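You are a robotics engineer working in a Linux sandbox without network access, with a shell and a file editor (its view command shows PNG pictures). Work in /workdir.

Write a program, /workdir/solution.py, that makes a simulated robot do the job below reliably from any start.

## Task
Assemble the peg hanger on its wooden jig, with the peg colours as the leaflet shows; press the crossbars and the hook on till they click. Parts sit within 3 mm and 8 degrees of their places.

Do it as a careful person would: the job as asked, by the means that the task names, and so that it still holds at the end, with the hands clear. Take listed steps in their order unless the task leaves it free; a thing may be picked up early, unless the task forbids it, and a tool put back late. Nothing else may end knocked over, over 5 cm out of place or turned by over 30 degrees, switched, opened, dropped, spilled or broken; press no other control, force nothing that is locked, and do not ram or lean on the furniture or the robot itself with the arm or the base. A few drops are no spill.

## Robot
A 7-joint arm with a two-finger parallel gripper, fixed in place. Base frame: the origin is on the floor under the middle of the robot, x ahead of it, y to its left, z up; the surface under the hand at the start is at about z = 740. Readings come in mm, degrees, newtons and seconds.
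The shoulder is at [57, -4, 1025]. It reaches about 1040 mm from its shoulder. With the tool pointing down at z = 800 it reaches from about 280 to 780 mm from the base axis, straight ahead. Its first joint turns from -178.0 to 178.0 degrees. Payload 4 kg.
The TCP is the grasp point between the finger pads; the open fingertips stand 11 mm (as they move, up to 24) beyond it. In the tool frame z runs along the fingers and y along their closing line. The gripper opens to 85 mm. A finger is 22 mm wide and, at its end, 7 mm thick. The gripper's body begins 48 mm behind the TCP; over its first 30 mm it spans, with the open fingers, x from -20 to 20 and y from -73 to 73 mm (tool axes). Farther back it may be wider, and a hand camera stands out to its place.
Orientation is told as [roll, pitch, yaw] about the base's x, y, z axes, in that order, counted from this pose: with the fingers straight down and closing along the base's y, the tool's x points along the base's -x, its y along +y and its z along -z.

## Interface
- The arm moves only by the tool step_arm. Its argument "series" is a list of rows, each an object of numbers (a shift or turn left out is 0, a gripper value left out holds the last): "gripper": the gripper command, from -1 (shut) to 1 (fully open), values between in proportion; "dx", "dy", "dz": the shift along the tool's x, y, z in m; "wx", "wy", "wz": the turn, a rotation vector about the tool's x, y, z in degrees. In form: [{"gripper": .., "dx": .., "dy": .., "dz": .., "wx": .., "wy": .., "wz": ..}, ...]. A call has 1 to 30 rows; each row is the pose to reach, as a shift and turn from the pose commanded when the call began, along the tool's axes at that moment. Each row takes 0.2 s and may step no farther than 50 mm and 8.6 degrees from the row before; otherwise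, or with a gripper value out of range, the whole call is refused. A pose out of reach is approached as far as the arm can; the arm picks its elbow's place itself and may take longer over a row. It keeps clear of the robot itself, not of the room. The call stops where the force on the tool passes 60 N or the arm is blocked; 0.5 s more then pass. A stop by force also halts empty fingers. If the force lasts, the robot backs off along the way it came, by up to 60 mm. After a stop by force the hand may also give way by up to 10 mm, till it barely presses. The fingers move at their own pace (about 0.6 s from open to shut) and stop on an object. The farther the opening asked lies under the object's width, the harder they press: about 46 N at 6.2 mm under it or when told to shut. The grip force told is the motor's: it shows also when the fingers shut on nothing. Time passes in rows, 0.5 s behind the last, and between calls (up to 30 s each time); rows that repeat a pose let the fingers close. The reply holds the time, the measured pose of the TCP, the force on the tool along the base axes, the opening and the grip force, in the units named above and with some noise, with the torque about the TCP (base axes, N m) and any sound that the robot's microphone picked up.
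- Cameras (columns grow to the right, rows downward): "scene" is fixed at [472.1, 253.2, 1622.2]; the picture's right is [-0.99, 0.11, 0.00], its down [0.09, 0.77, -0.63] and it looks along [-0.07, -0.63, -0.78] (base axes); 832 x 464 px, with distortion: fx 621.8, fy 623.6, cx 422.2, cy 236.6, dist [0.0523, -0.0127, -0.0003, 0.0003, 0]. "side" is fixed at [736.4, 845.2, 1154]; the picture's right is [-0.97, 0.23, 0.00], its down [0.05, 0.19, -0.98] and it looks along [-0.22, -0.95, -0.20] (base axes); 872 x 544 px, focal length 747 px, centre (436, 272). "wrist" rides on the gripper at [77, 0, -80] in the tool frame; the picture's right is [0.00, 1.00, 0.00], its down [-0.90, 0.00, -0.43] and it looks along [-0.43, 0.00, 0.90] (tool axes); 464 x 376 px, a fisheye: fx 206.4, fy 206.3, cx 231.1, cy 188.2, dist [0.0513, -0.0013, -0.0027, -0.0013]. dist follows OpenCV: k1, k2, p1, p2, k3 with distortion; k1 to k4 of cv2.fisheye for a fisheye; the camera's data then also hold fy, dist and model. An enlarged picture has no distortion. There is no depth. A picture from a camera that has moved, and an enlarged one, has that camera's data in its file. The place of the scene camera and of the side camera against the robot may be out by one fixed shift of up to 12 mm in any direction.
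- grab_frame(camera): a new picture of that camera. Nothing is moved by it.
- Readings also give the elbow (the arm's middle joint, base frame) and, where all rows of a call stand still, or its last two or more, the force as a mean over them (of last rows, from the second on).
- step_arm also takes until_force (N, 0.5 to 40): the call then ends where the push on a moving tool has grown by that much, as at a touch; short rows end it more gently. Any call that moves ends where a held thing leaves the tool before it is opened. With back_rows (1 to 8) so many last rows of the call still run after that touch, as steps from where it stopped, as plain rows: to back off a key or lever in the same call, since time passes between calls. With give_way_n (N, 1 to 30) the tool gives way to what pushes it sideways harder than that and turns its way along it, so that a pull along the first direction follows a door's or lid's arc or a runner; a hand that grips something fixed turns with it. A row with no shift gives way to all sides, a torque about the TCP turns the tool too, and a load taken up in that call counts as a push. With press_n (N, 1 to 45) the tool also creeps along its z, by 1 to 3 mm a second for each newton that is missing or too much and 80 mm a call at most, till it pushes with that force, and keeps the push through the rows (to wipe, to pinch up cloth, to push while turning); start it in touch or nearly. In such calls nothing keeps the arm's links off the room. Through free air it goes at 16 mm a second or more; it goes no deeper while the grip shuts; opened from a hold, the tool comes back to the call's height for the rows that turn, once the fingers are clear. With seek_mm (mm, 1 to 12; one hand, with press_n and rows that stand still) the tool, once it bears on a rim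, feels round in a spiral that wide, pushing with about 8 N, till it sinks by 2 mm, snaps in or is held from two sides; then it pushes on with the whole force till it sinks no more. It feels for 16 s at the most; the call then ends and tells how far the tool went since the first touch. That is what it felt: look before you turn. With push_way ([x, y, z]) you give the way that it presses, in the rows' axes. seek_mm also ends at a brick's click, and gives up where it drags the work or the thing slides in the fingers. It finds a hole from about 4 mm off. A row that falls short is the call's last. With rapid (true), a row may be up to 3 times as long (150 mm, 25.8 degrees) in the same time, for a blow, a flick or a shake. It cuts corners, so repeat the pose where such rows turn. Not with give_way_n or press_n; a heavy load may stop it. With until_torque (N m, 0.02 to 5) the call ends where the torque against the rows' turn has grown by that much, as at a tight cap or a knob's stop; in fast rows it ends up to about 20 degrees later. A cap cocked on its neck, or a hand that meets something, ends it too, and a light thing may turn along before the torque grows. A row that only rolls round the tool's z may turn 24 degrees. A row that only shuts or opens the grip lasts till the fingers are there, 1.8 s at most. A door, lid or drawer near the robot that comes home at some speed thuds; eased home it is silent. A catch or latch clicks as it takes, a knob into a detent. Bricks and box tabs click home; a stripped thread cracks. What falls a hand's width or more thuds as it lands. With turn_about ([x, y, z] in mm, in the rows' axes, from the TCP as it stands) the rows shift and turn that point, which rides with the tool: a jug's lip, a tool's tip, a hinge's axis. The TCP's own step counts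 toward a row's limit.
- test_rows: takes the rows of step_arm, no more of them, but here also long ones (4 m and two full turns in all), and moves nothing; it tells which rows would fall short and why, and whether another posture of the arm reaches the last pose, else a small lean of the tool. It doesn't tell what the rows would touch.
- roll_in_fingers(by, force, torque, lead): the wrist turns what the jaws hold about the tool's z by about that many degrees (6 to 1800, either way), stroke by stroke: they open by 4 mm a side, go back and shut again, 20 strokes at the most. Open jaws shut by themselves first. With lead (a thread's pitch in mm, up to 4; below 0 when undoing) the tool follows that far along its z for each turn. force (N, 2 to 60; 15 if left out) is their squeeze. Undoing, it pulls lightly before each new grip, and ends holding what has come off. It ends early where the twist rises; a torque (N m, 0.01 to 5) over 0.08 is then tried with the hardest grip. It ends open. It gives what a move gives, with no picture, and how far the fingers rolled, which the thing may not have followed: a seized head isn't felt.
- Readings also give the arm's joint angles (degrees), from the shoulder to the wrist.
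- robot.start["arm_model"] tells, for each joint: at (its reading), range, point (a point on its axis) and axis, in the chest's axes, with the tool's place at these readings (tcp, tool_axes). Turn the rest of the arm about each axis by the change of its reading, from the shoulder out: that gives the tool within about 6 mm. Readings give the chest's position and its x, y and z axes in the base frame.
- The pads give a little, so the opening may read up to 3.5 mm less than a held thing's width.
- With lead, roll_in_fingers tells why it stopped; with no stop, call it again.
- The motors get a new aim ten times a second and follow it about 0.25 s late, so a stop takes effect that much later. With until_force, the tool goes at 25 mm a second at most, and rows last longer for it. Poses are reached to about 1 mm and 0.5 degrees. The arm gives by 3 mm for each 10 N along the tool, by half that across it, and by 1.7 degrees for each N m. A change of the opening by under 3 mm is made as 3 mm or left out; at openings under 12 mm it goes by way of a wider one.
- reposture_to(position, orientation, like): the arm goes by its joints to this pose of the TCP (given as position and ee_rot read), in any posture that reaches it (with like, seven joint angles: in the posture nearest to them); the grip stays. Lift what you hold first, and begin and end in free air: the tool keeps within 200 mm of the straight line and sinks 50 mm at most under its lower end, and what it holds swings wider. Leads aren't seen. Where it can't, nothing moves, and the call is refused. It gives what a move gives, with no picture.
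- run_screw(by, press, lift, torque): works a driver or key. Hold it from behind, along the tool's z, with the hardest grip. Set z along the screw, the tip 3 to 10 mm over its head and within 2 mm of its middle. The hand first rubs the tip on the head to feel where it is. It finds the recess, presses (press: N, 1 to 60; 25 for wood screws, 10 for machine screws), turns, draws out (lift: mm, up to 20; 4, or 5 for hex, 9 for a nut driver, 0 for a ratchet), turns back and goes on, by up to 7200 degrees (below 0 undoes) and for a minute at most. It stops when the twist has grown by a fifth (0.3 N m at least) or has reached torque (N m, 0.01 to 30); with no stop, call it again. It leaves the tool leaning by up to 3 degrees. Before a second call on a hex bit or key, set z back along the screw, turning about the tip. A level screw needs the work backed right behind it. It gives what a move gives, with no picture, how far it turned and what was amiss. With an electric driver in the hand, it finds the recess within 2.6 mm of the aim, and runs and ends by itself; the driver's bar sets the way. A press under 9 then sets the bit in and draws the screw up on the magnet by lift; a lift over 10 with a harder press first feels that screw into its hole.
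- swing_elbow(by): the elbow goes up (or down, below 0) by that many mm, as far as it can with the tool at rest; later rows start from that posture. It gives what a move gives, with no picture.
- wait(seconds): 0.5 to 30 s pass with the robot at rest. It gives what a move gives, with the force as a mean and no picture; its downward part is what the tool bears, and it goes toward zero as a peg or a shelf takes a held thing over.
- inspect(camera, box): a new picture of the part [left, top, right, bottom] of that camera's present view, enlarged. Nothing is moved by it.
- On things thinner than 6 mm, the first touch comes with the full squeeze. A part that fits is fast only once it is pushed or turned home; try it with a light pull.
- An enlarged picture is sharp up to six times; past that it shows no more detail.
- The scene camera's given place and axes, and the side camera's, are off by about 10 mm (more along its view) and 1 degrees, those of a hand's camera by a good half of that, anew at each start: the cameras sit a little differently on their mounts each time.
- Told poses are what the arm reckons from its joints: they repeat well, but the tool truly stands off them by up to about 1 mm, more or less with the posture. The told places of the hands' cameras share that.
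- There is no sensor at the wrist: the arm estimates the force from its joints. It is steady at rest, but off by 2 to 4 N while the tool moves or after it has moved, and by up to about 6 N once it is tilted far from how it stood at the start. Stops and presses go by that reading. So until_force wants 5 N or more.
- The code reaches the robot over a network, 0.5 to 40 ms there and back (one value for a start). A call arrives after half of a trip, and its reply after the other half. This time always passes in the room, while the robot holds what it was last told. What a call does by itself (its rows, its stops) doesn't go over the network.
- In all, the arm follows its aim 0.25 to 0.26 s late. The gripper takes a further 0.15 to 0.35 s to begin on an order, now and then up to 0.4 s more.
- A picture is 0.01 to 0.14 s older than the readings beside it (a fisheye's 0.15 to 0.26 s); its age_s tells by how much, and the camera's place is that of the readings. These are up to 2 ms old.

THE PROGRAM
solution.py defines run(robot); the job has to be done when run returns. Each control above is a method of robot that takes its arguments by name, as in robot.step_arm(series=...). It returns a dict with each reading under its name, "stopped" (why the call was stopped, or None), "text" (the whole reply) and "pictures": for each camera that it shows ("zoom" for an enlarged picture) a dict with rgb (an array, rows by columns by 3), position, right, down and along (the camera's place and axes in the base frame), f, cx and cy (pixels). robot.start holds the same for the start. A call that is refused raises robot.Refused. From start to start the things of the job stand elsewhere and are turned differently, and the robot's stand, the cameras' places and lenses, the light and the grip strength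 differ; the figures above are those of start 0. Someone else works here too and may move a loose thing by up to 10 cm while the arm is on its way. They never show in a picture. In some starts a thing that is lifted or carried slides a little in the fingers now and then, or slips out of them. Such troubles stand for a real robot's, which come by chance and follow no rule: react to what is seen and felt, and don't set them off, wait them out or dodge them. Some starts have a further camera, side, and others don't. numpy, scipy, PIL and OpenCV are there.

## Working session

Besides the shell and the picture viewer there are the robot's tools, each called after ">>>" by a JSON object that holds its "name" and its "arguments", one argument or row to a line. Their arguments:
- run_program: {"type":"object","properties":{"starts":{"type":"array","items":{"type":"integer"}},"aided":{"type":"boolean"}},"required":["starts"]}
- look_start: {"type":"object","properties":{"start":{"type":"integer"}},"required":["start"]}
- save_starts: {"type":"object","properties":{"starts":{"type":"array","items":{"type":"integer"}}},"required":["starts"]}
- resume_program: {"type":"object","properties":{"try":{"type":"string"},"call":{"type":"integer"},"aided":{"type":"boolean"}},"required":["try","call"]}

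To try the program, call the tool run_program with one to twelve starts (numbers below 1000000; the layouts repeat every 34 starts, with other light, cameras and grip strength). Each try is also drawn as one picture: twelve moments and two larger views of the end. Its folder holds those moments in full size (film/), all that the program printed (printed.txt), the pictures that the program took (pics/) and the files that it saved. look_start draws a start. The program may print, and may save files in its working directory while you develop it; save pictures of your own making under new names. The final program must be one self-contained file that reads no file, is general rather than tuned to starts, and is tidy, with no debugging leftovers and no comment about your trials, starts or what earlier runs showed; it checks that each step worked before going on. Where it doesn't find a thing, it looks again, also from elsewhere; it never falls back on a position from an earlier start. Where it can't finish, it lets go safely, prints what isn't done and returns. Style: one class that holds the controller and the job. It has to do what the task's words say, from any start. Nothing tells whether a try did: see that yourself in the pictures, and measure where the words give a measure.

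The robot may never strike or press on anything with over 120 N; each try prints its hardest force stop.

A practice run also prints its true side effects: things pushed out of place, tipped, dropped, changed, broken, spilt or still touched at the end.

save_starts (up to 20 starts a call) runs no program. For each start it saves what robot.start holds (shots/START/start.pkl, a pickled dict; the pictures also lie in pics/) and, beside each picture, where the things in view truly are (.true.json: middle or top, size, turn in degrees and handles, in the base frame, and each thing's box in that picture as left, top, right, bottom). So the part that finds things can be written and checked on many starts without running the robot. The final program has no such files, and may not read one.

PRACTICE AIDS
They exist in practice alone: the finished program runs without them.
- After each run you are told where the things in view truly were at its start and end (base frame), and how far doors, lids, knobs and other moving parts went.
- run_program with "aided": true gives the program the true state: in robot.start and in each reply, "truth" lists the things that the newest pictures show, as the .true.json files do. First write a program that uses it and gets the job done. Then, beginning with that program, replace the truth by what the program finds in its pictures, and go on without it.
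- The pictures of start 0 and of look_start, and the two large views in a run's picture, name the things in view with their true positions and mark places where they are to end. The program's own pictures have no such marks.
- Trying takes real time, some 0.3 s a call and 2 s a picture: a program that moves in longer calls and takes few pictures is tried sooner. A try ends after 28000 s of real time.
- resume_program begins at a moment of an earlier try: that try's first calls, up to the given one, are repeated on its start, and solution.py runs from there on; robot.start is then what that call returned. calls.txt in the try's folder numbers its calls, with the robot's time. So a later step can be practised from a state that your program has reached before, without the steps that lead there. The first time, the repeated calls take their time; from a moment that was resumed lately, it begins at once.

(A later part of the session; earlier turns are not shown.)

```bash
cd /workdir && cat src/a_models.py src/c_see.py src/d_survey.py
```

```text
"""Assembles the peg hanger on its wooden jig.

The hand camera is calibrated on the jig, and every part is measured by fitting its outline to
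the pictures: where it lies, how it sits in the fingers and where it has ended up.
Lengths are in mm, angles in degrees, poses are 4 x 4 matrices.
"""
import itertools
import re
from types import SimpleNamespace

import cv2
import numpy as np
from numpy.linalg import inv, norm
from scipy.ndimage import distance_transform_edt, gaussian_filter1d
from scipy.spatial.transform import Rotation

X, Y, Z = np.eye(3)


# ---------------------------------------------------------------------------------- geometry

def pose(at=(0, 0, 0), turn=(0, 0, 0)):
    """The pose with this origin and this rotation vector."""
    m = np.eye(4)
    m[:3, :3] = cv2.Rodrigues(np.radians(np.asarray(turn, float)))[0]
    m[:3, 3] = at
    return m


def frame(at, y, z):
    """The pose with this origin and z axis, and with its y axis as near to y as can be."""
    z = unit(z)
    x = unit(np.cross(y, z))
    m = pose(at)
    m[:3, :3] = np.column_stack([x, np.cross(z, x), z])
    return m


def unit(v):
    return np.asarray(v, float) / (norm(v) + 1e-12)


def apply(m, points):
    return np.asarray(points, float) @ m[:3, :3].T + m[:3, 3]


def turn_of(m):
    return Rotation.from_matrix(m[:3, :3]).as_rotvec(degrees=True)


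def nudged(m, step, pivot):
    """m shifted by step[:3] and turned by step[3:6] about the pivot."""
    return pose(pivot + step[:3], step[3:6]) @ pose(-pivot) @ m


def raised(m, height):
    return pose(Z * height) @ m


def backed(tool, distance):
    return tool @ pose(-Z * distance)


def upright(tool):
    return spun(tool[:3, 3], unit(np.cross(tool[:3, 2], -Z)) * slant(tool[:3, 2], -Z)) @ tool


def distance(a, b):
    return norm(a[:3, 3] - b[:3, 3])


def angle(a, b, about):
    return np.degrees(np.arctan2(np.cross(a, b) @ about, a @ b))


def slant(direction, reference=Z):
    return np.degrees(np.arccos(np.clip(direction @ reference, -1, 1)))


CORNERS = np.array(list(itertools.product((-1, 1), repeat=3)), float)


def block(x, y, z, bevel=0.0):
    """A box between these limits; a single number stands for plus and minus that much."""
    limits = np.array([(-v, v) if np.isscalar(v) else sorted(v) for v in (x, y, z)], float)
    half, place = np.diff(limits)[:, 0] / 2, pose(limits.mean(1))
    points = np.vstack([CORNERS * (half - bevel * (1 - axis)) for axis in (X, Y, Z)])
    return SimpleNamespace(place=place, half=half, points=apply(place, np.unique(points, axis=0)))


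def rod(start, end, radius, bevel=0.0):
    """A cylinder between two points of the xz plane."""
    start, end = np.array(start, float), np.array(end, float)
    place, reach = frame((start + end) / 2, Y, end - start), norm(end - start) / 2
    rings = {(radius, reach - bevel), (radius - bevel, reach)}
    points = [(r * np.cos(a), r * np.sin(a), side * h) for r, h in rings for side in (-1, 1)
              for a in np.radians(np.arange(0, 360, 15))]
    return SimpleNamespace(place=place, half=np.array([radius, radius, reach]),
                           points=apply(place, points))


def boxes(solids, m=np.eye(4), grow=0.0):
    """The solids' bounding boxes at pose m, a row each: middle, half sizes and the three axes."""
    rows = []
    for solid in solids:
        place = m @ solid.place
        rows.append(np.vstack([place[:3, 3], solid.half + grow, place[:3, :3].T]))
    return np.array(rows).reshape(-1, 5, 3)


NO_BOXES = boxes([])


def moved(m, rows):
    return np.concatenate([apply(m, rows[:, :1]), rows[:, 1:2], rows[:, 2:] @ m[:3, :3].T], 1)


def corners(rows):
    return rows[:, :1] + (CORNERS * rows[:, 1:2]) @ rows[:, 2:]


def gap(first, second, most=25.0):
    """A lower bound of the distance between two sets of boxes; negative where they overlap."""
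    spans = [np.einsum("ni,nij->nj", rows[:, 1], abs(rows[:, 2:])) for rows in (first, second)]
    apart = abs(first[:, None, 0] - second[None, :, 0]) - spans[0][:, None] - spans[1][None]
    i, j = np.nonzero(apart.max(2) < most)
    if not len(i):
        return most
    a, b = first[i], second[j]
    crossed = np.cross(a[:, 2:, None], b[:, None, 2:]).reshape(-1, 9, 3)
    axes = np.concatenate([a[:, 2:], b[:, 2:], crossed], 1)
    length = norm(axes, axis=2)
    room = abs(np.einsum("nkj,nj->nk", axes, a[:, 0] - b[:, 0]))
    for rows in (a, b):
        room -= np.einsum("nki,ni->nk", abs(axes @ rows[:, 2:].transpose(0, 2, 1)), rows[:, 1])
    room = np.where(length > 1e-3, room / np.maximum(length, 1e-3), -np.inf)
    return min(most, room.max(1).min())


def free_share(eye, points, rows):
    """For each point, the share of the way from the eye to it that lies before the first box."""
    shares = np.ones(len(points))
    for middle, half, axes in zip(rows[:, 0], rows[:, 1], rows[:, 2:]):
        start, way = (axes @ (eye - middle))[:, None], axes @ (points - eye).T + 1e-9
        a, b = (-half[:, None] - start) / way, (half[:, None] - start) / way
        enter, leave = np.minimum(a, b).max(0), np.maximum(a, b).min(0)
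        shares = np.where((enter < leave) & (enter > 0), np.minimum(shares, enter), shares)
    return shares


def grown(rows, margin):
    return rows + np.outer([0, 1, 0, 0, 0], np.full(3, margin))


def space(low, high, step=(2.5, 2.5, 4)):
    """A block of space, cut into cells."""
    return SimpleNamespace(origin=pose(low), step=np.array(step, float),
                           size=[int(n) + 1 for n in np.subtract(high, low) / step])


def plan_view(rows, area):
    """A map of the area, 1 where the boxes cover it and 0 elsewhere."""
    covered = np.zeros(area.size[1::-1], np.uint8)
    for box in corners(rows):
        cells = np.rint(apply(inv(area.origin), box)[:, :2] / area.step[:2]).astype(np.int32)
        cv2.fillConvexPoly(covered, cv2.convexHull(cells), 1)
    return covered


def shoved(points, walls, starts, ends, radius):
    """Foresees how a flat thing slides among walls when a round tip is led along each stroke.

    Places are cells of the map of the walls, written as complex numbers, and the thing is a set
    of points. Gives its shift and its turn for each stroke, both zero where it would jam.
    """
    middle, inertia = points.mean(), points.var()
    down, right = distance_transform_edt(walls, return_indices=True)[1] - np.indices(walls.shape)
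    shifts, turns, jammed = 0 * starts, 0 * starts.real, False
    for share in np.repeat(np.linspace(0, 1, 50), 3):
        arms = np.exp(1j * turns)[:, None] * (points - middle)
        spots = middle + shifts[:, None] + arms
        away = spots - (starts + share * (ends - starts))[:, None] + 1e-6
        pushes = looked_up(right + 1j * down, spots) + away * np.maximum(radius / abs(away) - 1, 0)
        hardest = np.arange(len(starts)), abs(pushes).argmax(1)
        push = pushes[hardest] + 1e-9
        moment = (arms[hardest].conj() * push).imag
        give = 1 / (1 + (moment / abs(push)) ** 2 / inertia)
        shifts, turns = shifts + give * push, turns + give * moment / inertia
        jammed |= abs(push) > 2.3
    return shifts * ~jammed, np.degrees(turns) * ~jammed


def looked_up(image, places):
    cells = np.rint([places.imag, places.real]).astype(int)
    return image[tuple(np.clip(cells, 0, len(image) - 1))]


# ---------------------------------------------------------------------------------- the robot

TOOL_DOWN = np.diag([-1.0, 1, -1, 1])
MOUNT = frame((77, 0, -80), (-0.9029, 0, -0.4299), (-0.4299, 0, 0.9029))
HOME = pose((0, 190, 330), Z * 90) @ TOOL_DOWN
LOOKOUT = (400, 0, 330)
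UPPER_ARM, FOREARM, HAND_LENGTH = 421.0, 314.5, 309.5
PAD_WIDTH = 22.0
TABLE_HEIGHT = 740.0
HOVER, REACH_IN, RELEASE = 70.0, 110.0, 8.0
TRIES, SETBACKS, STROKES = 10, 30, 3000
TILTS = (0, 4, -4, 10, -10, 20, -20, 32, -32, 42, -42, 48, -48, 54, -54, 60, -60)
LEANS = (0, -8, 8, -16, 16, -26, 26, -40, 40, -58, 58, -74, 74)
SQUARE = [(0, 0)]
TWISTED = [(skew, lean) for skew in (0, -15, 15, -30, 30) for lean in (0, -4, 4, -10, 10, -18, 18)]


def tip_reach(opening):
    """How far the fingertips stand beyond the TCP."""
    return np.sqrt(57.15 ** 2 - (opening / 2 - 5.5) ** 2) - 33.1


def finger_boxes(opening):
    tip, face = tip_reach(opening), opening / 2
    solids = [block(20, max(68, min(face + 46, 73)), (-82, -48))]
    for side in (-1, 1):
        for width, inner, outer, near, far in ((11, 0, 7.5, 0, 38), (8, 7.5, 14.5, 6, 40),
                                               (19.5, 0.5, 31, 38, 58), (19.5, 0.5, 46, 52, 72)):
            limits = side * (face + inner), side * min(face + outer, 73)
            solids.append(block(width, limits, (tip - far, tip - near)))
    return boxes(solids)


HAND_BOXES = boxes([block(22, 46, (-105, -80)), block(41, 41, (-250, -102)),
                    block(58, 58, (-360, -250)), block((-58, -30), 18, (-124, -80)),
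                    block((50, 107), 21, (-124, -79)), block((39, 90), 48, (-169, -139))])


# ---------------------------------------------------------------------------------- the things

def shape(name, colour, solids, on=(), off=(), rests=(), variants=(), sites=(), **traits):
    """What is known of a kind of thing.

    on and off are points that do and don't show its colour, rests the ways that it comes to lie,
    variants the poses that look alike from afar, and sites the places where it can be gripped.
    rims are points on the edges of its holes, each paired with a point inside the hole.
    entry and drop are the heights over its seat at which it enters and is let go. Fingertips
    that are straddle apart can press on it at the height of its shoulder.
    """
    points = np.vstack([solid.points for solid in solids])
    kind = SimpleNamespace(name=name, colour=colour, solids=solids, points=points,
                           boxes=boxes(solids), middle=(points.min(0) + points.max(0)) / 2,
                           on=np.array(on, float), off=np.array(off, float), sites=sites,
                           rests=[pose(turn=turn) for turn in rests or [(0, 0, 0)]],
                           variants=[np.eye(4), *variants], likes=[np.eye(4), pose(turn=Z * 180)],
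                           rims=np.zeros((0, 2, 3)), top_edges_only=False, clicks=False,
                           small=False, drop=0.0, push=0.0, riders=())
    vars(kind).update(traits)
    return kind


def site(at, across, width, depth, cost=0.0, spare=10.0, most_tilt=90):
    """A grip about a point: the closing line, and how far the pads reach down past the point."""
    return SimpleNamespace(at=np.array(at, float), across=unit(across), width=width, depth=depth,
                           cost=cost, opening=width + spare, most_tilt=most_tilt)


def gripping(kind, m, grip):
    """The tool pose for a grip on a thing at m.

    A grip is a site taken from above, on a long part square to its length, and either way round.
    The hand may be tilted about the closing line and, in a tight place, be askew or lean sideways.
    """
    site, tilt = grip.site, np.radians(max(abs(grip.tilt), 0.01))
    sign = -1 if grip.tilt < 0 else 1
    down = -Z if kind.small else m[2, 0] * m[:3, 0] - Z
    tool = frame(apply(m, site.at), m[:3, :3] @ site.across * grip.side, down)
    rise = max(0, (site.opening / 2 + 7.5) * np.sin(np.radians(abs(grip.lean))) - 0.5)
    tool = tool @ pose(-Z * rise, Z * grip.skew) @ pose(turn=X * grip.lean)
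    chord = min(site.depth / (np.sin(tilt) * np.cos(tilt)), PAD_WIDTH / np.cos(tilt))
    corner = (-sign * (chord / 2 - site.depth * np.tan(tilt)), 0, site.depth)
    return (tool @ pose(corner, Y * grip.tilt)
            @ pose((sign * PAD_WIDTH / 2, 0, -tip_reach(site.width))))


def held_by(tool, m, site):
    """The pose in the tool's frame that a thing at m takes when the pads shut on the site."""
    m = inv(tool) @ m
    at, across = apply(m, site.at), m[:3, :3] @ site.across
    across *= np.sign(across[1])
    return pose(-Y * at[1]) @ spun(at, unit(np.cross(across, Y)) * slant(across, Y)) @ m


def rested(kind, m, floor):
    """The pose nearest to m in which the thing lies on a floor of that height."""
    ups = [m[:3, :3] @ turn[:3, :3] @ rest[2, :3] for rest in kind.rests for turn in kind.likes]
    up = min(ups, key=slant)
    m = spun(apply(m, kind.middle), unit(np.cross(up, Z)) * slant(up)) @ m
    return raised(m, floor - apply(m, kind.points)[:, 2].min())


def spun(about, turn):
    return pose(about, turn) @ pose(-np.array(about, float))


def grid(xs, ys, zs):
    return list(itertools.product(xs, ys, zs))


BAR_PLACES = (75, 0, -75)
PEG_PLACES = (-68, -33, 33, 68)
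CRADLE_FLOOR, SPINE_HEIGHT, BAR_HEIGHT, PEG_SHANK = 70.0, 10.0, 8.0, 57.0
BAR_REACH, POST = 85.0, 50.0
PAST_UPRIGHT = spun(X * -BAR_REACH, Y * -66) @ spun(Z * BAR_HEIGHT / 2, Y * 180)

JIG = shape(
    "jig", "wood",
    [block(125.8, 60, (8, 8.1))]
    + [block((x - 7.9, x + 7.9), (y - 4.9, y + 4.9), (8, 80), 0.5)
       for x in BAR_PLACES for y in (-50.5, 50.5)]
    + [block((side * 98.6, side * 119.2), 12.4, (8, 77.8)) for side in (-1, 1)],
    on=grid(range(-115, 116, 46), (-52, 0, 52), [8]),
    off=grid(range(-115, 116, 46), (-72, 72), [8]) + grid((-140, 140), (-45, 0, 45), [8]))
JIG_BOXES = np.vstack([JIG.boxes[1:7], boxes(
    [block(126, 60, (0, 8)), block(11.5, 83, (0, 4.5))]
    + [block((side * 98.5, side * 119.3), 12.5, (8, CRADLE_FLOOR)) for side in (-1, 1)]
    + [block((side * 98.5, side * 119.3), (edge * 8.3, edge * 12.5), (CRADLE_FLOOR, 78))
       for side in (-1, 1) for edge in (-1, 1)])])

TABLE, HANGER = boxes([block(900, 900, (-50, 0))]), boxes([block(125, 90, (0, 100))])

SOCKETS = grid((-60, -20, 20, 60), (-40, 0, 40), [6])
RACK = shape(
    "rack", "pegs", [block((x - 8, x + 8), (y - 6, y + 6), (63, 72), 0.6) for x, y, _ in SOCKETS],
    on=[(x, y, 70) for x, y, _ in SOCKETS], off=grid((-40, 0, 40), (-20, 20), [70]))
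RACK_BOXES = boxes([block(80, (-100, 60), (0, 6))]
                   + [block((x - 9, x + 9), (y - 8, y + 8), (6, 31)) for x, y, _ in SOCKETS])

LEAFLET = shape(
    "leaflet", "white", [block(210, (-0.1, 0), (0, 305))],
    on=grid(np.linspace(-205, 205, 15), [0], [4.6]),
    off=grid(range(-200, 201, 50), [7], [0.6]) + grid((-216, -221, 216, 221), [0], [4.6]),
    rests=[(30, 0, 0)], middle=np.zeros(3))
PANEL_MIDDLE, PANEL_SCALE = np.array([-101, 0, 45]), 0.41

SPINE = shape(
    "spine", "teal",
    [block(115, 8, (0, SPINE_HEIGHT), 0.3), rod((0, 0, 17), (0, 0, 29), 2, 0.6)]
    + [block((x - 3, x + 3), 5, (9, 17.5), 0.6) for x in BAR_PLACES],
    on=grid(np.linspace(-110, 110, 12), [0], [8]),
    off=grid(range(-100, 101, 50), (-16, 16), [8]) + grid((-123, 123), (-3, 0, 3), [8]),
    rests=[(0, 0, 0), (90, 0, 0), (-90, 0, 0)],
    top_edges_only=True, entry=8.0,
    variants=[spun((0, 0, 7), X * roll) for roll in (90, -90)],
    sites=[site((x, 0, 5), Y, 16, 3, abs(x) / 8) for x in (0, -25, 25, -45, 45, -75, 75)]
    + [site((x, 0, 5), Z, SPINE_HEIGHT, 3, abs(x) / 8) for x in (-25, 25, -50, 50, -100, 100)])
< truncated lines 354-678 >
....step[2] + 4)
                plane = np.column_stack([cells[:, :2], cells[:, 3] + level * cells[:, 2]])
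                for layer, total in ((self.coloured(view, colour) * clear, votes), (clear, voters)):
                    total[level] += cv2.warpPerspective(layer, plane, tuple(area.size[:2]),
                                                        flags=cv2.INTER_LINEAR | cv2.WARP_INVERSE_MAP)
        return votes / np.maximum(voters, min(len(views), 1.6))

    @staticmethod
    def best_match(kind, volume, area, turns):
        """The pose at which the thing's colour pattern fits the evidence best, and its score.

        turns lists orientations, each with a handicap; lying on the table earns a small bonus.
        """
        cells = np.argwhere(volume > 0.55)[:, ::-1]
        cells = cells[::max(1, len(cells) // 30000)]
        limit = np.array(area.size) - 1

        def sample(spots):
            inside = np.clip(spots, 0, limit)
            return volume[inside[..., 2], inside[..., 1], inside[..., 0]]

        best = -1.0, None
        for turn, handicap in turns:
            on, off = (np.rint(apply(turn, points - kind.on[0]) / area.step).astype(int)
                       for points in (kind.on, kind.off))
            left = cells[sample(cells + on[1]) > 0.3]
            left = left[sample(left + on[-1]) > 0.2]
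            if not len(left):
                continue
            scores = (sample(left[:, None] + on).mean(1) - 0.7 * sample(left[:, None] + off).mean(1)
                      - handicap)
            lowest = left[:, 2] * area.step[2] + apply(turn, kind.points - kind.on[0])[:, 2].min()
            scores -= 0.06 * (lowest > 9) + 0.03 * np.maximum(-lowest - 4, 0)
            k = scores.argmax()
            if scores[k] > best[0]:
                best = scores[k], area.origin @ pose(left[k] * area.step) @ turn @ pose(-kind.on[0])
        return best

    @staticmethod
    def turns_of(kind, leans=(0,)):
        """The orientations in which to search for a thing."""
        long_axis = np.eye(3)[np.ptp(kind.points, axis=0).argmax()]
        turns = []
        for rest in kind.rests if kind.small else kind.rests[:1]:
            hinge = unit(np.cross(apply(rest, long_axis), Z))
            for lean in leans if hinge.any() else (0,):
                turns += [(pose(turn=Z * yaw) @ pose(turn=hinge * lean) @ rest, 0.08 * (lean != 0))
                          for yaw in range(0, 360, 5)]
        return turns

    # ------------------------------------------------------------------------------ surveying

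    def look_from(self, eye, heading, lean, points=None):
        """Takes the camera to a place and looks at the points, or else at all that lies below."""
        for less in range(0, 30, 5):
            tool = pose(turn=Z * heading) @ TOOL_DOWN @ pose(turn=Y * (lean - less))
            tool[:3, 3] = eye - apply(tool, MOUNT[:3, 3])
            if self.posture(tool).bend > 28 and self.posture(tool).twist < 100:
                break
        tool, walls = self.drawn_in(tool), self.fixtures.get("walls", NO_BOXES)
        while gap(moved(tool, self.body(85)), walls) < 20:
            tool = pose(10 * unit((Y * 100 - tool[:3, 3]) * (1, 1, 0))) @ tool
        self.travel(tool, None if self.held else 85)
        if points is None:
            points = (self.tool @ MOUNT)[:3, 3] * (1, 1, 0) + grid((-190, 190), (-190, 190), [0])
        return self.look(points)

    def move_frame(self, m):
        self.origin, self.tool, self.aim = self.origin @ m, inv(m) @ self.tool, inv(m) @ self.aim

    def spot_jig(self, view, area):
        """Moves the frame to the jig if the view shows it."""
        view.rgb = view.rgb * white_balance(view.rgb)
        self.screen([view], NO_BOXES)
        volume = self.evidence([view], "wood", area)
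        score, m = self.best_match(JIG, volume, area, self.turns_of(JIG))
        if score < 0.45:
            return False
        m[2, 3] = 0
        if (apply(inv(self.origin), self.shoulder) - m[:3, 3]) @ m[:3, 1] < 0:
            m = m @ pose(turn=Z * 180)
        self.move_frame(m)
        return True

    def measure_jig(self):
        """Looks at the jig from close by and calibrates the hand camera on it."""
        self.fixtures["leaflet"] = boxes([block(300, (-20, 0), (0, 320))], pose(Y * -70, X * 30))
        if self.awkward() or not self.reaches(self.tool):
            self.straighten(HOME)
        view = self.look_from((0, 60, 380), 90, 15, grid((-200, 200), (-140, 140), [0]))
        self.balance = self.balance * white_balance(view.rgb)
        if not self.spot_jig(view, space((-250, -200, 8), (250, 200, 8), (2.5, 2.5, 5))):
            return False
        self.fixtures["jig"] = JIG_BOXES
        views = [self.look_from(eye, heading, lean, JIG.points) for eye, heading, lean in (
            ((0, 10, 310), 90, 15), ((-15, 20, 240), 0, 25), ((-95, 20, 225), 0, -12),
            ((0, -30, 235), 90, 0), ((95, 20, 225), 180, -12), ((15, 20, 240), 180, 25))]
        m, support = self.fit(JIG, np.eye(4), views, (10, 10, 8, 0.01, 0.01, 3), NO_BOXES, 16,
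                              calibrate=True)
        self.move_frame(m)
        return support > 0.55

    def find_jig(self):
        """Finds the jig in the scene camera's picture, or else by looking round with the hand."""
        around = space((-300, -950, 8), (950, 950, 8), (5, 5, 5))
        for bearing in (None, -45, 0, 45, -90, 90):
            self.move_frame(inv(self.origin) @ pose(Z * TABLE_HEIGHT))
            self.fixtures, self.mount = {}, MOUNT
            if bearing is None:
                view = self.view_of(self.robot.start["pictures"]["scene"], on_hand=False)
            else:
                tool = pose(turn=Z * bearing) @ pose(LOOKOUT, Z * 180) @ TOOL_DOWN @ pose(turn=Y * 25)
                self.straighten(tool)
                view = self.look(apply(tool, grid((-300, 100), (-350, 350), [350])))
            if self.spot_jig(view, around) and self.measure_jig():
                return
        raise Trouble("the jig is not to be seen")

    def overview(self, shift=(0, 0, 0)):
        """Pictures that together show the whole table."""
        return [self.look_from(np.add(eye, shift), 90, 25) for eye in (
            (330, 60, 330), (380, -130, 330), (200, -70, 330), (130, 70, 330), (-40, -70, 330),
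            (-110, 70, 330), (-200, -120, 330), (-310, -140, 330), (-300, 60, 330))]

    def find_table(self, views):
        """Measures the table top; walls stand along its far side and its right end."""
        area = space((-520, -400, 0), (640, 260, 0), (4, 4, 4))
        top = self.evidence(views, "brown", area)[0] > 0.5
        columns, rows = (np.flatnonzero(top.mean(axis) > 0.16) for axis in (0, 1))
        if min(len(columns), len(rows)) < 60:
            raise Trouble("the table cannot be made out")
        self.table = apply(area.origin, [(4 * columns[k], 4 * rows[k], 0) for k in (0, -1)])[:, :2]
        x, y = self.table[0]
        self.fixtures["walls"] = boxes([block((x - 100, x), 1500, (0, 900)),
                                        block(1500, (y - 100, y), (0, 900))])

    def find_leaflet(self, views):
        area = space((-420, -260, 4), (420, -40, 4), (3, 3, 4))
        turns = [(pose(turn=Z * yaw) @ LEAFLET.rests[0], 0) for yaw in range(-20, 21)]
        score, m = self.best_match(LEAFLET, self.evidence(views, "white", area), area, turns)
        if score < 0.4:
            raise Trouble("the leaflet is not to be seen")
        m[2, 3] = 0
        self.leaflet = self.fit(LEAFLET, m, views, (10, 6, 0.01, 1, 0.01, 2), JIG_BOXES, 12)[0]
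        stand = self.leaflet @ pose(turn=X * -30)
        self.fixtures["leaflet"] = np.vstack([
            boxes([block(212, (-30, 1), (0, 308))], self.leaflet),
            boxes([block(212, (-190, -30), (0, 40)), block(212, (-190, -90), (0, 150))], stand)])

    def read_leaflet(self):
        """The peg colours of the leaflet's view from above, by crossbar and by hole."""
        places = list(itertools.product(BAR_PLACES, PEG_PLACES))
        marks = apply(self.leaflet, [PANEL_MIDDLE + PANEL_SCALE * np.array([x, 0, -y])
                                     for x, y in places])
        for shift in ((0, 0, 0), (60, 20, 20), (-60, 20, 20)):
            view = self.look_from(marks.mean(0) + (0, 90, 200) + shift, 90, 35, marks)
            maps = [cv2.blur(self.coloured(view, colour), (5, 5)) for colour in PEGS]
            to_camera, readings = inv(self.camera_of(view)), []
            for offset in grid(range(-12, 13), [0], range(-8, 9)):
                spots = self.pixels(view, apply(to_camera, marks + self.leaflet[:3, :3] @ offset))
                columns, rows = np.clip(spots, 0, np.array(maps[0].shape[::-1]) - 1).astype(int).T
                readings.append(np.array([image[rows, columns] for image in maps]))
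            reading = max(readings, key=lambda shares: shares.max(0).sum())
            if reading.max(0).min() > 0.3 and (np.bincount(reading.argmax(0)) == 4).all():
                return dict(zip(places, (list(PEGS.values())[k] for k in reading.argmax(0))))
        raise Trouble("the leaflet cannot be read")

    def find_rack(self, views):
        area = space((*self.table[0], 70), (*self.table[1], 70))
        self.screen(views, self.fixtures["leaflet"])
        volume = self.evidence(views, "pegs", area)
        turns = [(pose(turn=Z * yaw), 0) for yaw in range(-90, 90, 2)]
        score, m = self.best_match(RACK, volume, area, turns)
        if score < 0.5:
            raise Trouble("the rack is not to be seen")
        self.rack = self.fit(RACK, m, views, RESTING, JIG_BOXES)[0]
        self.fixtures["rack"] = moved(self.rack, RACK_BOXES)

    def missing(self, kind):
        parts = [part for thing in self.things for part in (thing, *thing.kind.riders)]
        return PARTS[kind.name][1] - sum(part.kind.name == kind.name for part in parts)

    def forget(self, thing):
        self.things = [other for other in self.things if other is not thing]

    def floor_under(self, point):
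        plates = [(JIG_BOXES[6], 8), (self.fixtures["rack"][0], 6)]
        return max([0] + [height for box, height in plates
                          if (abs(box[2:4] @ (point - box[0])) < box[1, :2]).all()])

    def identify(self, kind, guess, views):
        """Measures a thing from a rough pose; gives it with the support that the views lend it."""
        screens = self.obstacles()
        m, support = max((self.fit(kind, guess @ variant, views, LOOSE, screens)
                          for variant in kind.variants), key=lambda result: result[1])
        flat = rested(kind, m, self.floor_under(apply(m, kind.middle)))
        if norm(apply(flat, kind.on) - apply(m, kind.on), axis=1).max() < 5:
            flat, flat_support = self.fit(kind, flat, views, RESTING, screens, 3)
            if flat_support > 0.7 * support:
                return Thing(kind, flat, RESTING), support
        return Thing(kind, m, LOOSE), support

    def close_ups(self, point):
        """Enlarged pictures of a place from three sides."""
        eyes = point * (1, 1, 0) + [(-90, -30, 310), (90, -30, 310), (0, 130, 290)]
        eyes[:, 1] = np.clip(eyes[:, 1], -130, 220)
        return [self.look_from(eye, 90, 25, point + CORNERS * 60) for eye in eyes]

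    def search(self, kind, views, wary=True):
        """Adds the missing things of a kind; where the views leave doubt, it looks closer.

        A wary search shuns known things of the same colour; the next one looks on top of them.
        """
        area = space((*self.table[0], 3), (*self.table[1] + (170, 50), 111))
        scenery, colour = [self.fixtures["leaflet"][:1]], kind.colour
        if kind is CROSSBAR:
            colour = colour if wary else "grey"
            floor = boxes([block(1500, (self.table[1, 1], 1500), (-20, -10))])
            scenery += [floor, self.fixtures["walls"]]
        doubted, ruled_out = [], NO_BOXES
        for _ in range(self.missing(kind) + 8):
            if not self.missing(kind):
                return
            alike = [moved(thing.pose, thing.kind.boxes) for thing in self.things
                     if thing is not self.held
                     and (thing.kind.colour == kind.colour or thing.kind.riders)]
            self.screen(views, self.obstacles(), np.vstack(scenery + alike * wary))
            volume = self.evidence(views, colour, area)
            volume *= np.pad(plan_view(ruled_out, area)[1:-1, 1:-1] == 0, 1)
            for leans in ((0,), LEANS):
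                score, m = self.best_match(kind, volume, area, self.turns_of(kind, leans))
                if score > 0.75:
                    break
            if score < 0.3:
                break
            thing, support = self.identify(kind, m, views)
            own, point = boxes(kind.solids, thing.pose), middle_of(thing)
            found = (support > 0.4 and abs(gap(own, np.vstack([self.obstacles(), TABLE]))) < 9
                     and all(gap(own, other) > -4 for other in alike))
            unsure = thing.spread is LOOSE if found else wary and score > 0.6
            if unsure and len(doubted) < 4 and all(norm(point - p) > 50 for p in doubted):
                doubted.append(point)
                views = views + self.close_ups(point)
            elif found:
                self.things.append(thing)
            else:
                ruled_out = np.vstack([ruled_out, grown(own, 5)])
        if wary and not kind.drop:
            self.search(kind, views, wary=False)

    def find_parts(self, views):
        """Finds all parts that are neither seated nor in the hand."""
        self.things = [thing for thing in self.things if thing.seated or thing is self.held]
        for socket in SOCKETS:
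            m = self.rack @ pose(socket)
            support, peg = max(((self.fit(peg, m, views, STANDING, self.obstacles(), 2)[1], peg)
                                for peg in PEGS.values()), key=lambda result: result[0])
            if support > 0.4 and self.missing(peg):
                self.things.append(Thing(peg, m, RESTING))
        for kind, _ in PARTS.values():
            self.search(kind, views)

    def survey(self):
        """Looks over the whole table, from other places too if something is not found."""
        for shift in ((0, 0, 0), (45, 35, -30), (-50, -30, -15)):
            views = self.overview(shift)
            self.screen(views, NO_BOXES)
            try:
                if self.rack is None:
                    self.find_table(views)
                self.find_leaflet(views)
                if self.rack is None:
                    self.find_rack(views)
            except Trouble as trouble:
                print(trouble)
                continue
            self.find_parts(views)
            if not any(self.missing(kind) for kind, _ in PARTS.values()):
                return
        if self.rack is None:
            raise Trouble("the workplace cannot be made out")
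```

```bash
cd /workdir && awk '/^SPINE = shape/,0' src/a_models.py
```

```text
SPINE = shape(
    "spine", "teal",
    [block(115, 8, (0, SPINE_HEIGHT), 0.3), rod((0, 0, 17), (0, 0, 29), 2, 0.6)]
    + [block((x - 3, x + 3), 5, (9, 17.5), 0.6) for x in BAR_PLACES],
    on=grid(np.linspace(-110, 110, 12), [0], [8]),
    off=grid(range(-100, 101, 50), (-16, 16), [8]) + grid((-123, 123), (-3, 0, 3), [8]),
    rests=[(0, 0, 0), (90, 0, 0), (-90, 0, 0)],
    top_edges_only=True, entry=8.0,
    variants=[spun((0, 0, 7), X * roll) for roll in (90, -90)],
    sites=[site((x, 0, 5), Y, 16, 3, abs(x) / 8) for x in (0, -25, 25, -45, 45, -75, 75)]
    + [site((x, 0, 5), Z, SPINE_HEIGHT, 3, abs(x) / 8) for x in (-25, 25, -50, 50, -100, 100)])

CROSSBAR = shape(
    "crossbar", "white", [block(85, 9.5, (0, BAR_HEIGHT))],
    on=grid((-80, 80, -56, 56, -46, 46, -21, 21, -12, 12), [0], [7]),
    off=grid(range(-70, 71, 35), (-16, 16), [7]) + grid((-92, 92, *PEG_PLACES), [0], [7]),
    rims=np.array([[(x + side * (half - inset), y, BAR_HEIGHT) for inset in (0, 1)]
                   for x, half in [(0, 6), *zip(PEG_PLACES, [4.6] * 4)]
                   for side in (-1, 1) for y in np.linspace(-3, 3, 6)]),
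    rests=[(0, 0, 0), (90, 0, 0)], variants=[spun(Z * 4, X * roll) for roll in (30, -30, 90)],
    top_edges_only=True, entry=19.0, clicks=True, push=28.0, straddle=18.0, shoulder=BAR_HEIGHT,
    sites=[site((x, 0, 4), Y, 19, 2, abs(x) / 2) for x in (0, -20, 20, -50, 50, -74, 74, -82, 82)]
    + [site((x, 0, 4), Z, BAR_HEIGHT, 2, abs(x) / 2) for x in (0, -50, 50, -80, 80)])


def peg_shape(colour):
    shank = block(5.2, 4, (0, PEG_SHANK + 1))
    shank.points = np.array(grid((-5.2, 5.2), (-4, 4), (6, PEG_SHANK + 1))
                            + grid((-3.1, 3.1), (-4, 4), [0]))
    return shape(
        colour + " peg", colour, [block(8, 6, (PEG_SHANK, 66), 0.7), shank],
        on=grid([0], [0], (62, 30, 54, 46, 20, 10, 38)),
        off=grid((-14, 14), [0], [62]) + grid([0], (-13, 13), [62]) + [Z * 73, Z * -6],
        rests=[(0, 0, 0), (-88, 0, 0), (0, 87, 0)], small=True,
        entry=PEG_SHANK, drop=20.0, straddle=0.0, shoulder=66.0,
        variants=[spun((0, 0, 33), Z * turn) for turn in (90, 45, -45)]
        + [spun((0, 0, 33), 180 * unit(axis)) for axis in (X, X + Y)],
        sites=[site(Z * 61.5, Y, 12, 14.5, 0, 9, 20), site(Z * 61.5, X, 16, 14.5, 10, 9, 20),
               site(Z * 61.5, Y, 12, 6.5, 22, 9), site(Z * 61.5, X, 16, 4.5, 24, 9),
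               site(Z * 61.5, Y, 12, 2.5, 35, 9, 20), site(Z * 33, Z, 66, 3, 60, 10, 10)]
        + [site(Z * z, across, width, 3, 40, 12, 32) for z in (12, 26, 40)
           for across, width in ((Y, 8), (X, 10.4))])


RING, RING_RADIUS, WIRE_RADIUS = Z * 51.5, 18.0, 3.0


def ring_ray(degrees):
    return X * np.sin(np.radians(degrees)) + Z * np.cos(np.radians(degrees))


WIRE = [Z * 17, Z * 27] + [RING + RING_RADIUS * ring_ray(a) for a in np.linspace(-115, 110, 8)]
HOOK = shape(
    "hook", "teal",
    [rod((0, 0, 0), (0, 0, 18), 8, 0.3)]
    + [rod(a, b, WIRE_RADIUS) for a, b in zip(WIRE, WIRE[1:])],
    on=[Z * 9, WIRE[5], Z * 3, Z * 15, (WIRE[1] + WIRE[2]) / 2] + WIRE[1:],
    off=[RING, RING + 8 * Z, RING - 8 * X, Z * -7, Z * 80, (13, 0, 29), (-14, 0, 23)],
    rests=[(0, 0, 0), (95, 0, 0), (-95, 0, 0)], likes=[np.eye(4)], entry=11.0, clicks=True,
    small=True, push=48.0,
    sites=[site(Z * 10, X, 16, 6), site(Z * 17, X, 16, 7, 2), site(Z * 24, Y, 6, 4.5, 0, 16)]
    + [site((0, y, 10), X, 16, 3, 25 + 12 * abs(y), 8, 10) for y in (0, -1.5, 1.5)]
    + [site(RING + 15.6 * ring_ray(a), ring_ray(a), 11, depth, 50 - 4 * depth, 8, 32)
       for a in range(-75, 76, 15) for depth in (2.6, 3.4, 4.2)]
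    + [site(RING + aside * ring_ray(a - 90), ring_ray(a), 41, 4, 70, 11, 4)
       for a in (65, 80, 95, 110) for aside in (-9, -5, 0, 5, 9)])
PEGS = {colour: peg_shape(colour) for colour in ("red", "yellow", "blue")}
PARTS = {kind.name: (kind, count) for kind, count
         in [(CROSSBAR, 3), (SPINE, 1), (HOOK, 1)] + [(peg, 4) for peg in PEGS.values()]}


def hanger_shape(spine, riders):
    """The spine with the parts that ride on it; pegs slide up when it is set on the table."""
    kind = SimpleNamespace(**vars(SPINE))
    kind.riders, kind.likes, kind.variants = riders, [np.eye(4)], [np.eye(4)]
    kind.rests, kind.sites = SPINE.rests[:1], [site((x, 0, 5), Y, 16, 3) for x in (-37.5, 37.5)]
    kind.on = np.array(grid((-108, 108, -95, 95, -52, 52, -38, 38, -24, 24), [0], [8]), float)
    kind.off = np.array(grid((-100, -38, 38, 100), (-16, 16), [8]) + grid((-123, 123), [0], [8]))
    for rider in riders:
        m = inv(spine.pose) @ rider.pose
        if rider.kind.drop:
            kind.boxes = np.vstack([kind.boxes, boxes([block(12, 10, (0, 66 - m[2, 3]))], m)])
        else:
            kind.boxes = np.vstack([kind.boxes, moved(m, rider.kind.boxes)])
            kind.points = np.vstack([kind.points, apply(m, rider.kind.points)])
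    return kind


# How far a pose may be off, in shifts and turns, for a thing that lies flat and for any other.
RESTING, LOOSE = (4, 4, 0.05, 0.1, 0.1, 5), (3, 3, 2, 5, 5, 5)
SEATED, IN_JIG = (0.5, 0.5, 3, 1, 1, 3), (1.5, 1.5, 0.05, 0.1, 0.1, 0.6)
IN_FINGERS, SLID = (0.7, 0.5, 2, 0.5, 0.8, 0.7), (4, 0.5, 4, 2, 8, 2)
GAUGED, STANDING = (0.7, 0.5, 0.03, 0.3, 0.3, 0.7), (1, 1, 0.05, 1, 1, 3)


def Thing(kind, m, spread):
    return SimpleNamespace(kind=kind, pose=m, spread=spread, seated=False)


def Step(kind, seat, on):
    return SimpleNamespace(kind=kind, seat=seat, on=on, thing=None, tries=0)


def cheapest_first(options):
    return sorted(options, key=lambda option: option.cost)


def middle_of(thing):
    return apply(thing.pose, thing.kind.middle)


def room_to_hanger(thing):
    return gap(moved(thing.pose, thing.kind.boxes), HANGER)


def white_balance(rgb):
    """The gains that take out colour cast and dimness, if the brightest thing in view is white."""
    pixels = rgb.reshape(-1, 3)
    pixels = pixels[pixels.max(1) < 250]
    level = pixels.min(1)
    white = np.median(pixels[level >= np.percentile(level, 92)], axis=0)
    return np.float32(np.clip(white.mean() / white, 0.8, 1.25) * np.clip(195 / white.mean(), 0.9, 2))


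def colour_map(rgb, colour):
    """How much each pixel looks like that colour, from 0 to 1."""
    if colour == "pegs":
        return np.max([colour_map(rgb, name) for name in PEGS], axis=0)
    r, g, b = cv2.split(cv2.GaussianBlur(rgb, (0, 0), 0.7))
    top = np.maximum(np.maximum(r, g), b) + 12
    if colour in ("white", "grey"):
        low = np.minimum(np.minimum(r, g), b)
        level = low / max(np.percentile(low, 99), 150)
        return np.clip((level - 0.35) / (0.45 if colour == "white" else 0.15), 0, 1)
    if colour == "wood":
        return np.clip((g - b - abs(r + b - 2 * g) / 2 - 8) / 20, 0, 1)
    lead, low, high = {
        "teal": (np.minimum(g, b) - r - abs(g - b), 0.12, 0.36),
        "red": (r - np.maximum(g, b) - 1.5 * abs(g - b), 0.08, 0.26),
        "yellow": (g - b - 1.3 * abs(r - g), 0.04, 0.18),
        "blue": (b - np.maximum(r, g), 0.08, 0.26),
        "brown": (r - b, 0.10, 0.22)}[colour]
    return np.clip((lead / top - low) / (high - low), 0, 1)


class Trouble(Exception):
    """A step did not go as planned."""
```

```bash
cd /workdir && cat src/c_see.py | head -190; cat runs/051_start410/log.txt | cut -c1-200 | head -80
```

```text
    # ------------------------------------------------------------------------------ seeing

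    def view_of(self, picture, on_hand=True):
        """A picture with its camera; a hand picture keeps the pose of the tool instead."""
        camera = inv(self.origin) @ frame(picture["position"], picture["down"], picture["along"])
        view = SimpleNamespace(rgb=picture["rgb"] * self.balance, f=picture["f"], maps={},
                               centre=np.array([picture["cx"], picture["cy"]]), camera=camera,
                               tool=None, opening=self.opening)
        if on_hand:
            view.tool = camera @ inv(MOUNT)
            view.tool[:3, 3] = self.tool[:3, 3]
        return view

    def camera_of(self, view):
        return view.camera if view.tool is None else view.tool @ self.mount

    @staticmethod
    def pixels(view, seen):
        """Where points given in the camera's frame fall in the picture."""
        return seen[..., :2] / np.maximum(seen[..., 2:], 1) * view.f + view.centre

    @staticmethod
    def coloured(view, colour):
        if colour not in view.maps:
            view.maps[colour] = colour_map(view.rgb, colour)
        return view.maps[colour]

    def look(self, points, margin=8.0):
        """An enlarged hand picture that takes in these points and a margin round them."""
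        lens = self.robot.start["pictures"]["wrist"]
        height, width = lens["rgb"].shape[:2]
        points = (np.asarray(points)[:, None] + CORNERS * margin).reshape(-1, 3)
        seen = apply(inv(self.tool @ self.mount), points)
        off_axis = np.maximum(norm(seen[:, :2], axis=1), 1e-6)
        theta = np.minimum(np.arctan2(off_axis, seen[:, 2]), np.radians(50))
        spots = seen[:, :2] * (lens["f"] * theta * (1 + lens["dist"][0] * theta ** 2)
                               / off_axis)[:, None] + (lens["cx"], lens["cy"])
        middle, half = (spots.min(0) + spots.max(0)) / 2, np.maximum(np.ptp(spots, axis=0) / 2, 30)
        box = np.clip([*(middle - half), *(middle + half)], 0, [width, height] * 2)
        reply = self.robot.inspect(camera="wrist", box=[int(v) for v in box])
        return self.view_of(reply["pictures"]["zoom"])

    def outline(self, kind, m, view, screens):
        """Points on the thing's visible outline, their pixels and their outward directions."""
        camera = self.camera_of(view)
        to_camera = inv(camera) @ m
        pieces = []
        for solid in kind.solids:
            points, seen = solid.points, apply(to_camera, solid.points)
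            if seen[:, 2].min() < 20:
                continue
            spots = self.pixels(view, seen)
            order = cv2.convexHull(spots.astype(np.float32), returnPoints=False)[:, 0]
            sides = np.roll(spots[order], -1, 0) - spots[order]
            lengths = norm(sides, axis=1) + 1e-9
            outward = sides[:, ::-1] * (1, -1) / lengths[:, None]
            marks = np.arange(1.0, lengths.sum(), max(4.0, lengths.sum() / 400))
            side = np.searchsorted(np.cumsum(lengths), marks)
            if kind.top_edges_only:
                axis = abs(m[2, :3]).argmax()
                on_top = (points[order, axis] - solid.place[axis, 3]) * m[2, axis] > 0
                wanted = (on_top & np.roll(on_top, -1))[side]
                marks, side = marks[wanted], side[wanted]
            share = ((marks - np.cumsum(lengths)[side]) / lengths[side] + 1)[:, None]
            samples = points[order][side] * (1 - share) + points[np.roll(order, -1)][side] * share
            pieces.append((samples, outward[side], outward, (outward * spots[order]).sum(1)))
        if not pieces:
            return np.zeros((0, 3)), np.zeros((0, 2)), np.zeros((0, 2))
        points, normals = (np.vstack([piece[k] for piece in pieces]) for k in (0, 1))
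        spots = self.pixels(view, apply(to_camera, points))
        outer = np.all([((spots + 2 * normals) @ outward.T - offsets).max(1) > 0
                        for _, _, outward, offsets in pieces], axis=0)
        rims = apply(to_camera, kind.rims)
        near = (np.diff(norm(rims, axis=2))[:, 0] > 0.04) & (abs(m[2, 1]) < 0.7)
        ways = np.diff(self.pixels(view, rims[near]), axis=1)[:, 0]
        points = np.vstack([points[outer], kind.rims[near, 0]])
        normals = np.vstack([normals[outer], ways / norm(ways, axis=1, keepdims=True)])
        spots = self.pixels(view, apply(to_camera, points))
        keep = ((spots > 4) & (spots < np.array(view.rgb.shape[1::-1]) - 5)).all(1)
        if view.tool is not None:
            screens = np.vstack([screens, moved(view.tool, finger_boxes(view.opening))])
            _, y, z = apply(inv(view.tool) @ m, points).T  # Between the fingers it is too dark.
            keep &= (abs(y) > view.opening / 2 + 4) | (z > tip_reach(view.opening) - 10)
        screens = np.vstack([screens, moved(m, kind.boxes[len(kind.solids):])])
        eye, places = camera[:3, 3], apply(m, points)
        keep &= (1 - free_share(eye, places, screens)) * norm(places - eye, axis=1) < 2.5
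        if kind is CROSSBAR:  # White doesn't show in front of the leaflet.
            leaflet = grown(self.fixtures["leaflet"][:1], 6)
            keep &= free_share(eye, eye + 5 * (places - eye), leaflet) == 1
        return points[keep], spots[keep], normals[keep]

    def edges(self, view, colour, spots, normals, reach):
        """Looks across an outline for the edge where the colour ends; gives offset and success."""
        steps = np.arange(-reach - 4, reach + 4.1, 0.5, dtype=np.float32)
        across = spots[:, None] + normals[:, None] * steps[:, None]
        along = (normals[:, ::-1] * (1, -1))[:, None]

        def profile(image):
            return sum(cv2.remap(image, (across + k * along).astype(np.float32), None,
                                 cv2.INTER_LINEAR, borderMode=cv2.BORDER_REPLICATE)
                       for k in (-1.5, 0, 1.5)) / 3

        slope = 2 * norm(gaussian_filter1d(profile(view.rgb), 1.6, axis=1, order=1), axis=2)
        share = profile(self.coloured(view, colour))
        drop = share[:, 2:-14] - share[:, 14:-2]
        before, peak, after = slope[:, 7:-9], slope[:, 8:-8], slope[:, 9:-7]
        is_edge = (peak >= before) & (peak > after) & (peak > 3) & (drop > 0.15)
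        merit = is_edge * np.sqrt(peak) * drop * (1 - 0.5 * abs(steps[8:-8]) / reach)
        best = np.arange(len(spots)), merit.argmax(1)
        bend = np.minimum(before[best] - 2 * peak[best] + after[best], -1e-6)
        return steps[8:-8][best[1]] + (before[best] - after[best]) / (4 * bend), merit[best] > 0

    def fit(self, kind, guess, views, spread, screens, reach=5.0, axes=np.eye(4), calibrate=False):
        """Fits the thing's outline to the views; gives its pose and how well they bear it out.

        That support is the share of the outline that lies on edges, in the weakest direction.
        spread tells how far the guess may be off, in shifts and turns along the given axes.
        With calibrate, the camera's place on the hand is fitted too.
        """
        local, mount = inv(axes) @ guess, self.mount
        pivot = apply(local, kind.middle)
        spread = np.array([*spread, 0.3] + [6, 6, 6, 0.7, 0.7, 0.7] * calibrate, float)

        def place(x):
            if calibrate:
                self.mount = mount @ pose(x[7:10], x[10:])
            return axes @ nudged(local, x, pivot)

        def misses(x, found):
            m = place(x)
            return np.concatenate([
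                ((self.pixels(view, apply(inv(self.camera_of(view)) @ m, points)) - targets)
                 * normals).sum(1) + x[6] for view, points, targets, normals, _ in found])

        x, support = np.zeros(len(spread)), 0.0
        for span in np.geomspace(reach, 0.6, 3 + int(np.log2(reach))):
            m, found, total = place(x), [], 2 * np.eye(2)
            for view in views:
                points, spots, normals = self.outline(kind, m, view, screens)
                if len(points) < 8:
                    continue
                scale = view.f / np.median(apply(inv(self.camera_of(view)) @ m, points)[:, 2])
                offsets, good = self.edges(view, kind.colour, spots, normals,
                                           int(max(3, span * scale)))
                targets = spots + normals * offsets[:, None]
                found.append((view, points[good], targets[good], normals[good],
                              np.full(good.sum(), max(scale, 2.5))))
                total += normals.T @ normals
            if sum(len(entry[1]) for entry in found) < 15:
                return place(np.zeros(len(spread))), 0.0
            scales = np.concatenate([entry[4] for entry in found])
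            for width in (span / 2, span / 4, span / 4):
                miss = misses(x, found)
                slopes = np.column_stack([(misses(x + 0.01 * step, found) - miss) / 0.01
                                          for step in np.eye(len(x))])
                weights = 1 / (1 + (miss / scales / width) ** 2) / (0.4 * scales) ** 2
                x -= np.linalg.solve((slopes.T * weights) @ slopes + np.diag(spread ** -2),
                                     (slopes.T * weights) @ miss + x / spread ** 2)
            borne = np.vstack([entry[3] for entry in found])[abs(misses(x, found)) < 0.5 * scales]
            support = np.linalg.eigvals(inv(total) @ (borne.T @ borne + 1.3 * np.eye(2))).real.min()
        return place(x), support

    def screen(self, views, screens, decoys=NO_BOXES):
        """Notes for each pixel the height below which the screens hide what lies there.

        Pixels that show a decoy, which has the colour that is sought, tell nothing at all.
        """
        for view in views:
            camera, size = self.camera_of(view), view.rgb.shape[1::-1]
            columns, rows = np.meshgrid(*(np.linspace(1, n - 2, n // 3) for n in size))
            rays = np.dstack([(np.dstack([columns, rows]) - view.centre) / view.f, rows * 0 + 1])
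            eye, ends = camera[:3, 3], apply(camera, 3000 * rays.reshape(-1, 3))
            hand = NO_BOXES if view.tool is None else moved(view.tool, self.body(view.opening))
            shares = free_share(eye, ends, grown(np.vstack([screens, hand]), 1.5))
            heights = np.where(shares < 1, eye[2] + shares * (ends[:, 2] - eye[2]), -100)
            heights[free_share(eye, ends, grown(decoys, 1.5)) < 1] = 1000
            view.floor = cv2.resize(np.float32(heights.reshape(rows.shape)), size,
                                    interpolation=cv2.INTER_NEAREST)

    def evidence(self, views, colour, area):
        """For each cell of an area, the share of the views reaching it that show that colour."""
        votes, voters = np.zeros((2, *area.size[::-1]), np.float32)
        for view in views:
            lens = np.array([[view.f, 0, view.centre[0]], [0, view.f, view.centre[1]], [0, 0, 1]])
            cells = lens @ (inv(self.camera_of(view)) @ area.origin)[:3] * (*area.step, 1)
            for level in range(area.size[2]):
                clear = np.float32(view.floor < area.origin[2, 3] + level * area.step[2] + 4)
                plane = np.column_stack([cells[:, :2], cells[:, 3] + level * cells[:, 2]])
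                for layer, total in ((self.coloured(view, colour) * clear, votes), (clear, voters)):
#2  step25 g85 [0 113.2 282.2] psi 90 lean 15 err [0 -0.4 -0.6] 0.1 F [0 -1 1] op 85.3  
#4  step6 g85 [-0.7 63.9 212.7] psi 90 lean 15 err [-0.7 0.2 -0.1] 0.1 F [0 0 1] op 85.3  
#6  step21 g85 [20.5 19.9 134.9] psi 0 lean 25 err [-0.5 -0.1 -0.1] 0.2 F [-1 -2 0] op 85.3  
#8  step9 g85 [-2.8 19.7 163.1] psi 0 lean 12 err [0.3 -0.3 0.3] 0.2 F [0 -2 1] op 85.3  
#10  step18 g85 [0.4 47.1 154.5] psi 90 lean 0 err [0.4 0.1 -0.5] 0.1 F [-1 -3 2] op 85.3  
#12  step18 g85 [2.7 20.7 162.7] psi 180 lean 12 err [-0.4 0.7 -0.1] 0.3 F [0 -1 1] op 85.3  
#14  step9 g85 [-21.3 19.6 135.1] psi -180 lean 25 err [-0.3 -0.4 0.1] 0.3 F [1 0 1] op 85.3  
#15  fit1 jig v6 sup 0.13 [2 11.2 -11.8][0 -0 -0.9] d [2 11.2 -11.8] [0 -0 -0.9]
#15 STRAIGHTEN [-84 64 -55 58 23 77 90]
#17 STRAIGHTEN [-102 -12 -36 115 -20 52 29]
#19  step6 g85 [0 114.1 283.5] psi 90 lean 15 err [0 0.4 0.7] 0.4 F [0 -2 1] op 85.3  
#21  step6 g85 [-0 63.2 212.8] psi 90 lean 15 err [-0 -0.4 0] 0.4 F [0 -2 1] op 85.3  
#23  step21 g85 [20.4 20.2 135.5] psi 0 lean 25 err [-0.6 0.2 0.5] 0.4 F [-2 0 2] op 85.3  
#25  step9 g85 [-3.5 19.5 162.3] psi -0 lean 12 err [-0.4 -0.5 -0.5] 0.2 F [1 -1 1] op 85.3  
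#27  step18 g85 [-0.4 46.8 155.1] psi 90 lean 0 err [-0.4 -0.2 0.1] 0.1 F [0 -1 1] op 85.3  
#29  step18 g85 [3 20.6 162.6] psi -180 lean 12 err [-0 0.6 -0.2] 0.1 F [0 0 0] op 85.3  
#31  step9 g85 [-21 19.8 135.2] psi 180 lean 25 err [-0.1 -0.2 0.2] 0.1 F [0 1 0] op 85.3  
#32  fit2 jig v6 sup 0.24 [-5 15.7 4.2][0 -0 -0.1] d [-5 15.7 4.2] [0 -0 -0.1]
#32 STRAIGHTEN [-78 58 -34 58 4 75 101]
#34 STRAIGHTEN [-29 -13 -21 118 -10 50 12]
#36 STRAIGHTEN [27 -10 -23 115 -2 49 -5]
#38 STRAIGHTEN [-96 -4 7 111 -6 48 16]
PRINT Not done: the whole hanger (the jig is not to be seen)
#41  step9  [-0.5 399.8 390.4] psi -90 lean 25 err [0 0.1 0.7] 0.1 F [-2 0 0] op 85.3  
PRINT calls 41 cpu 2 clock 82.0
```

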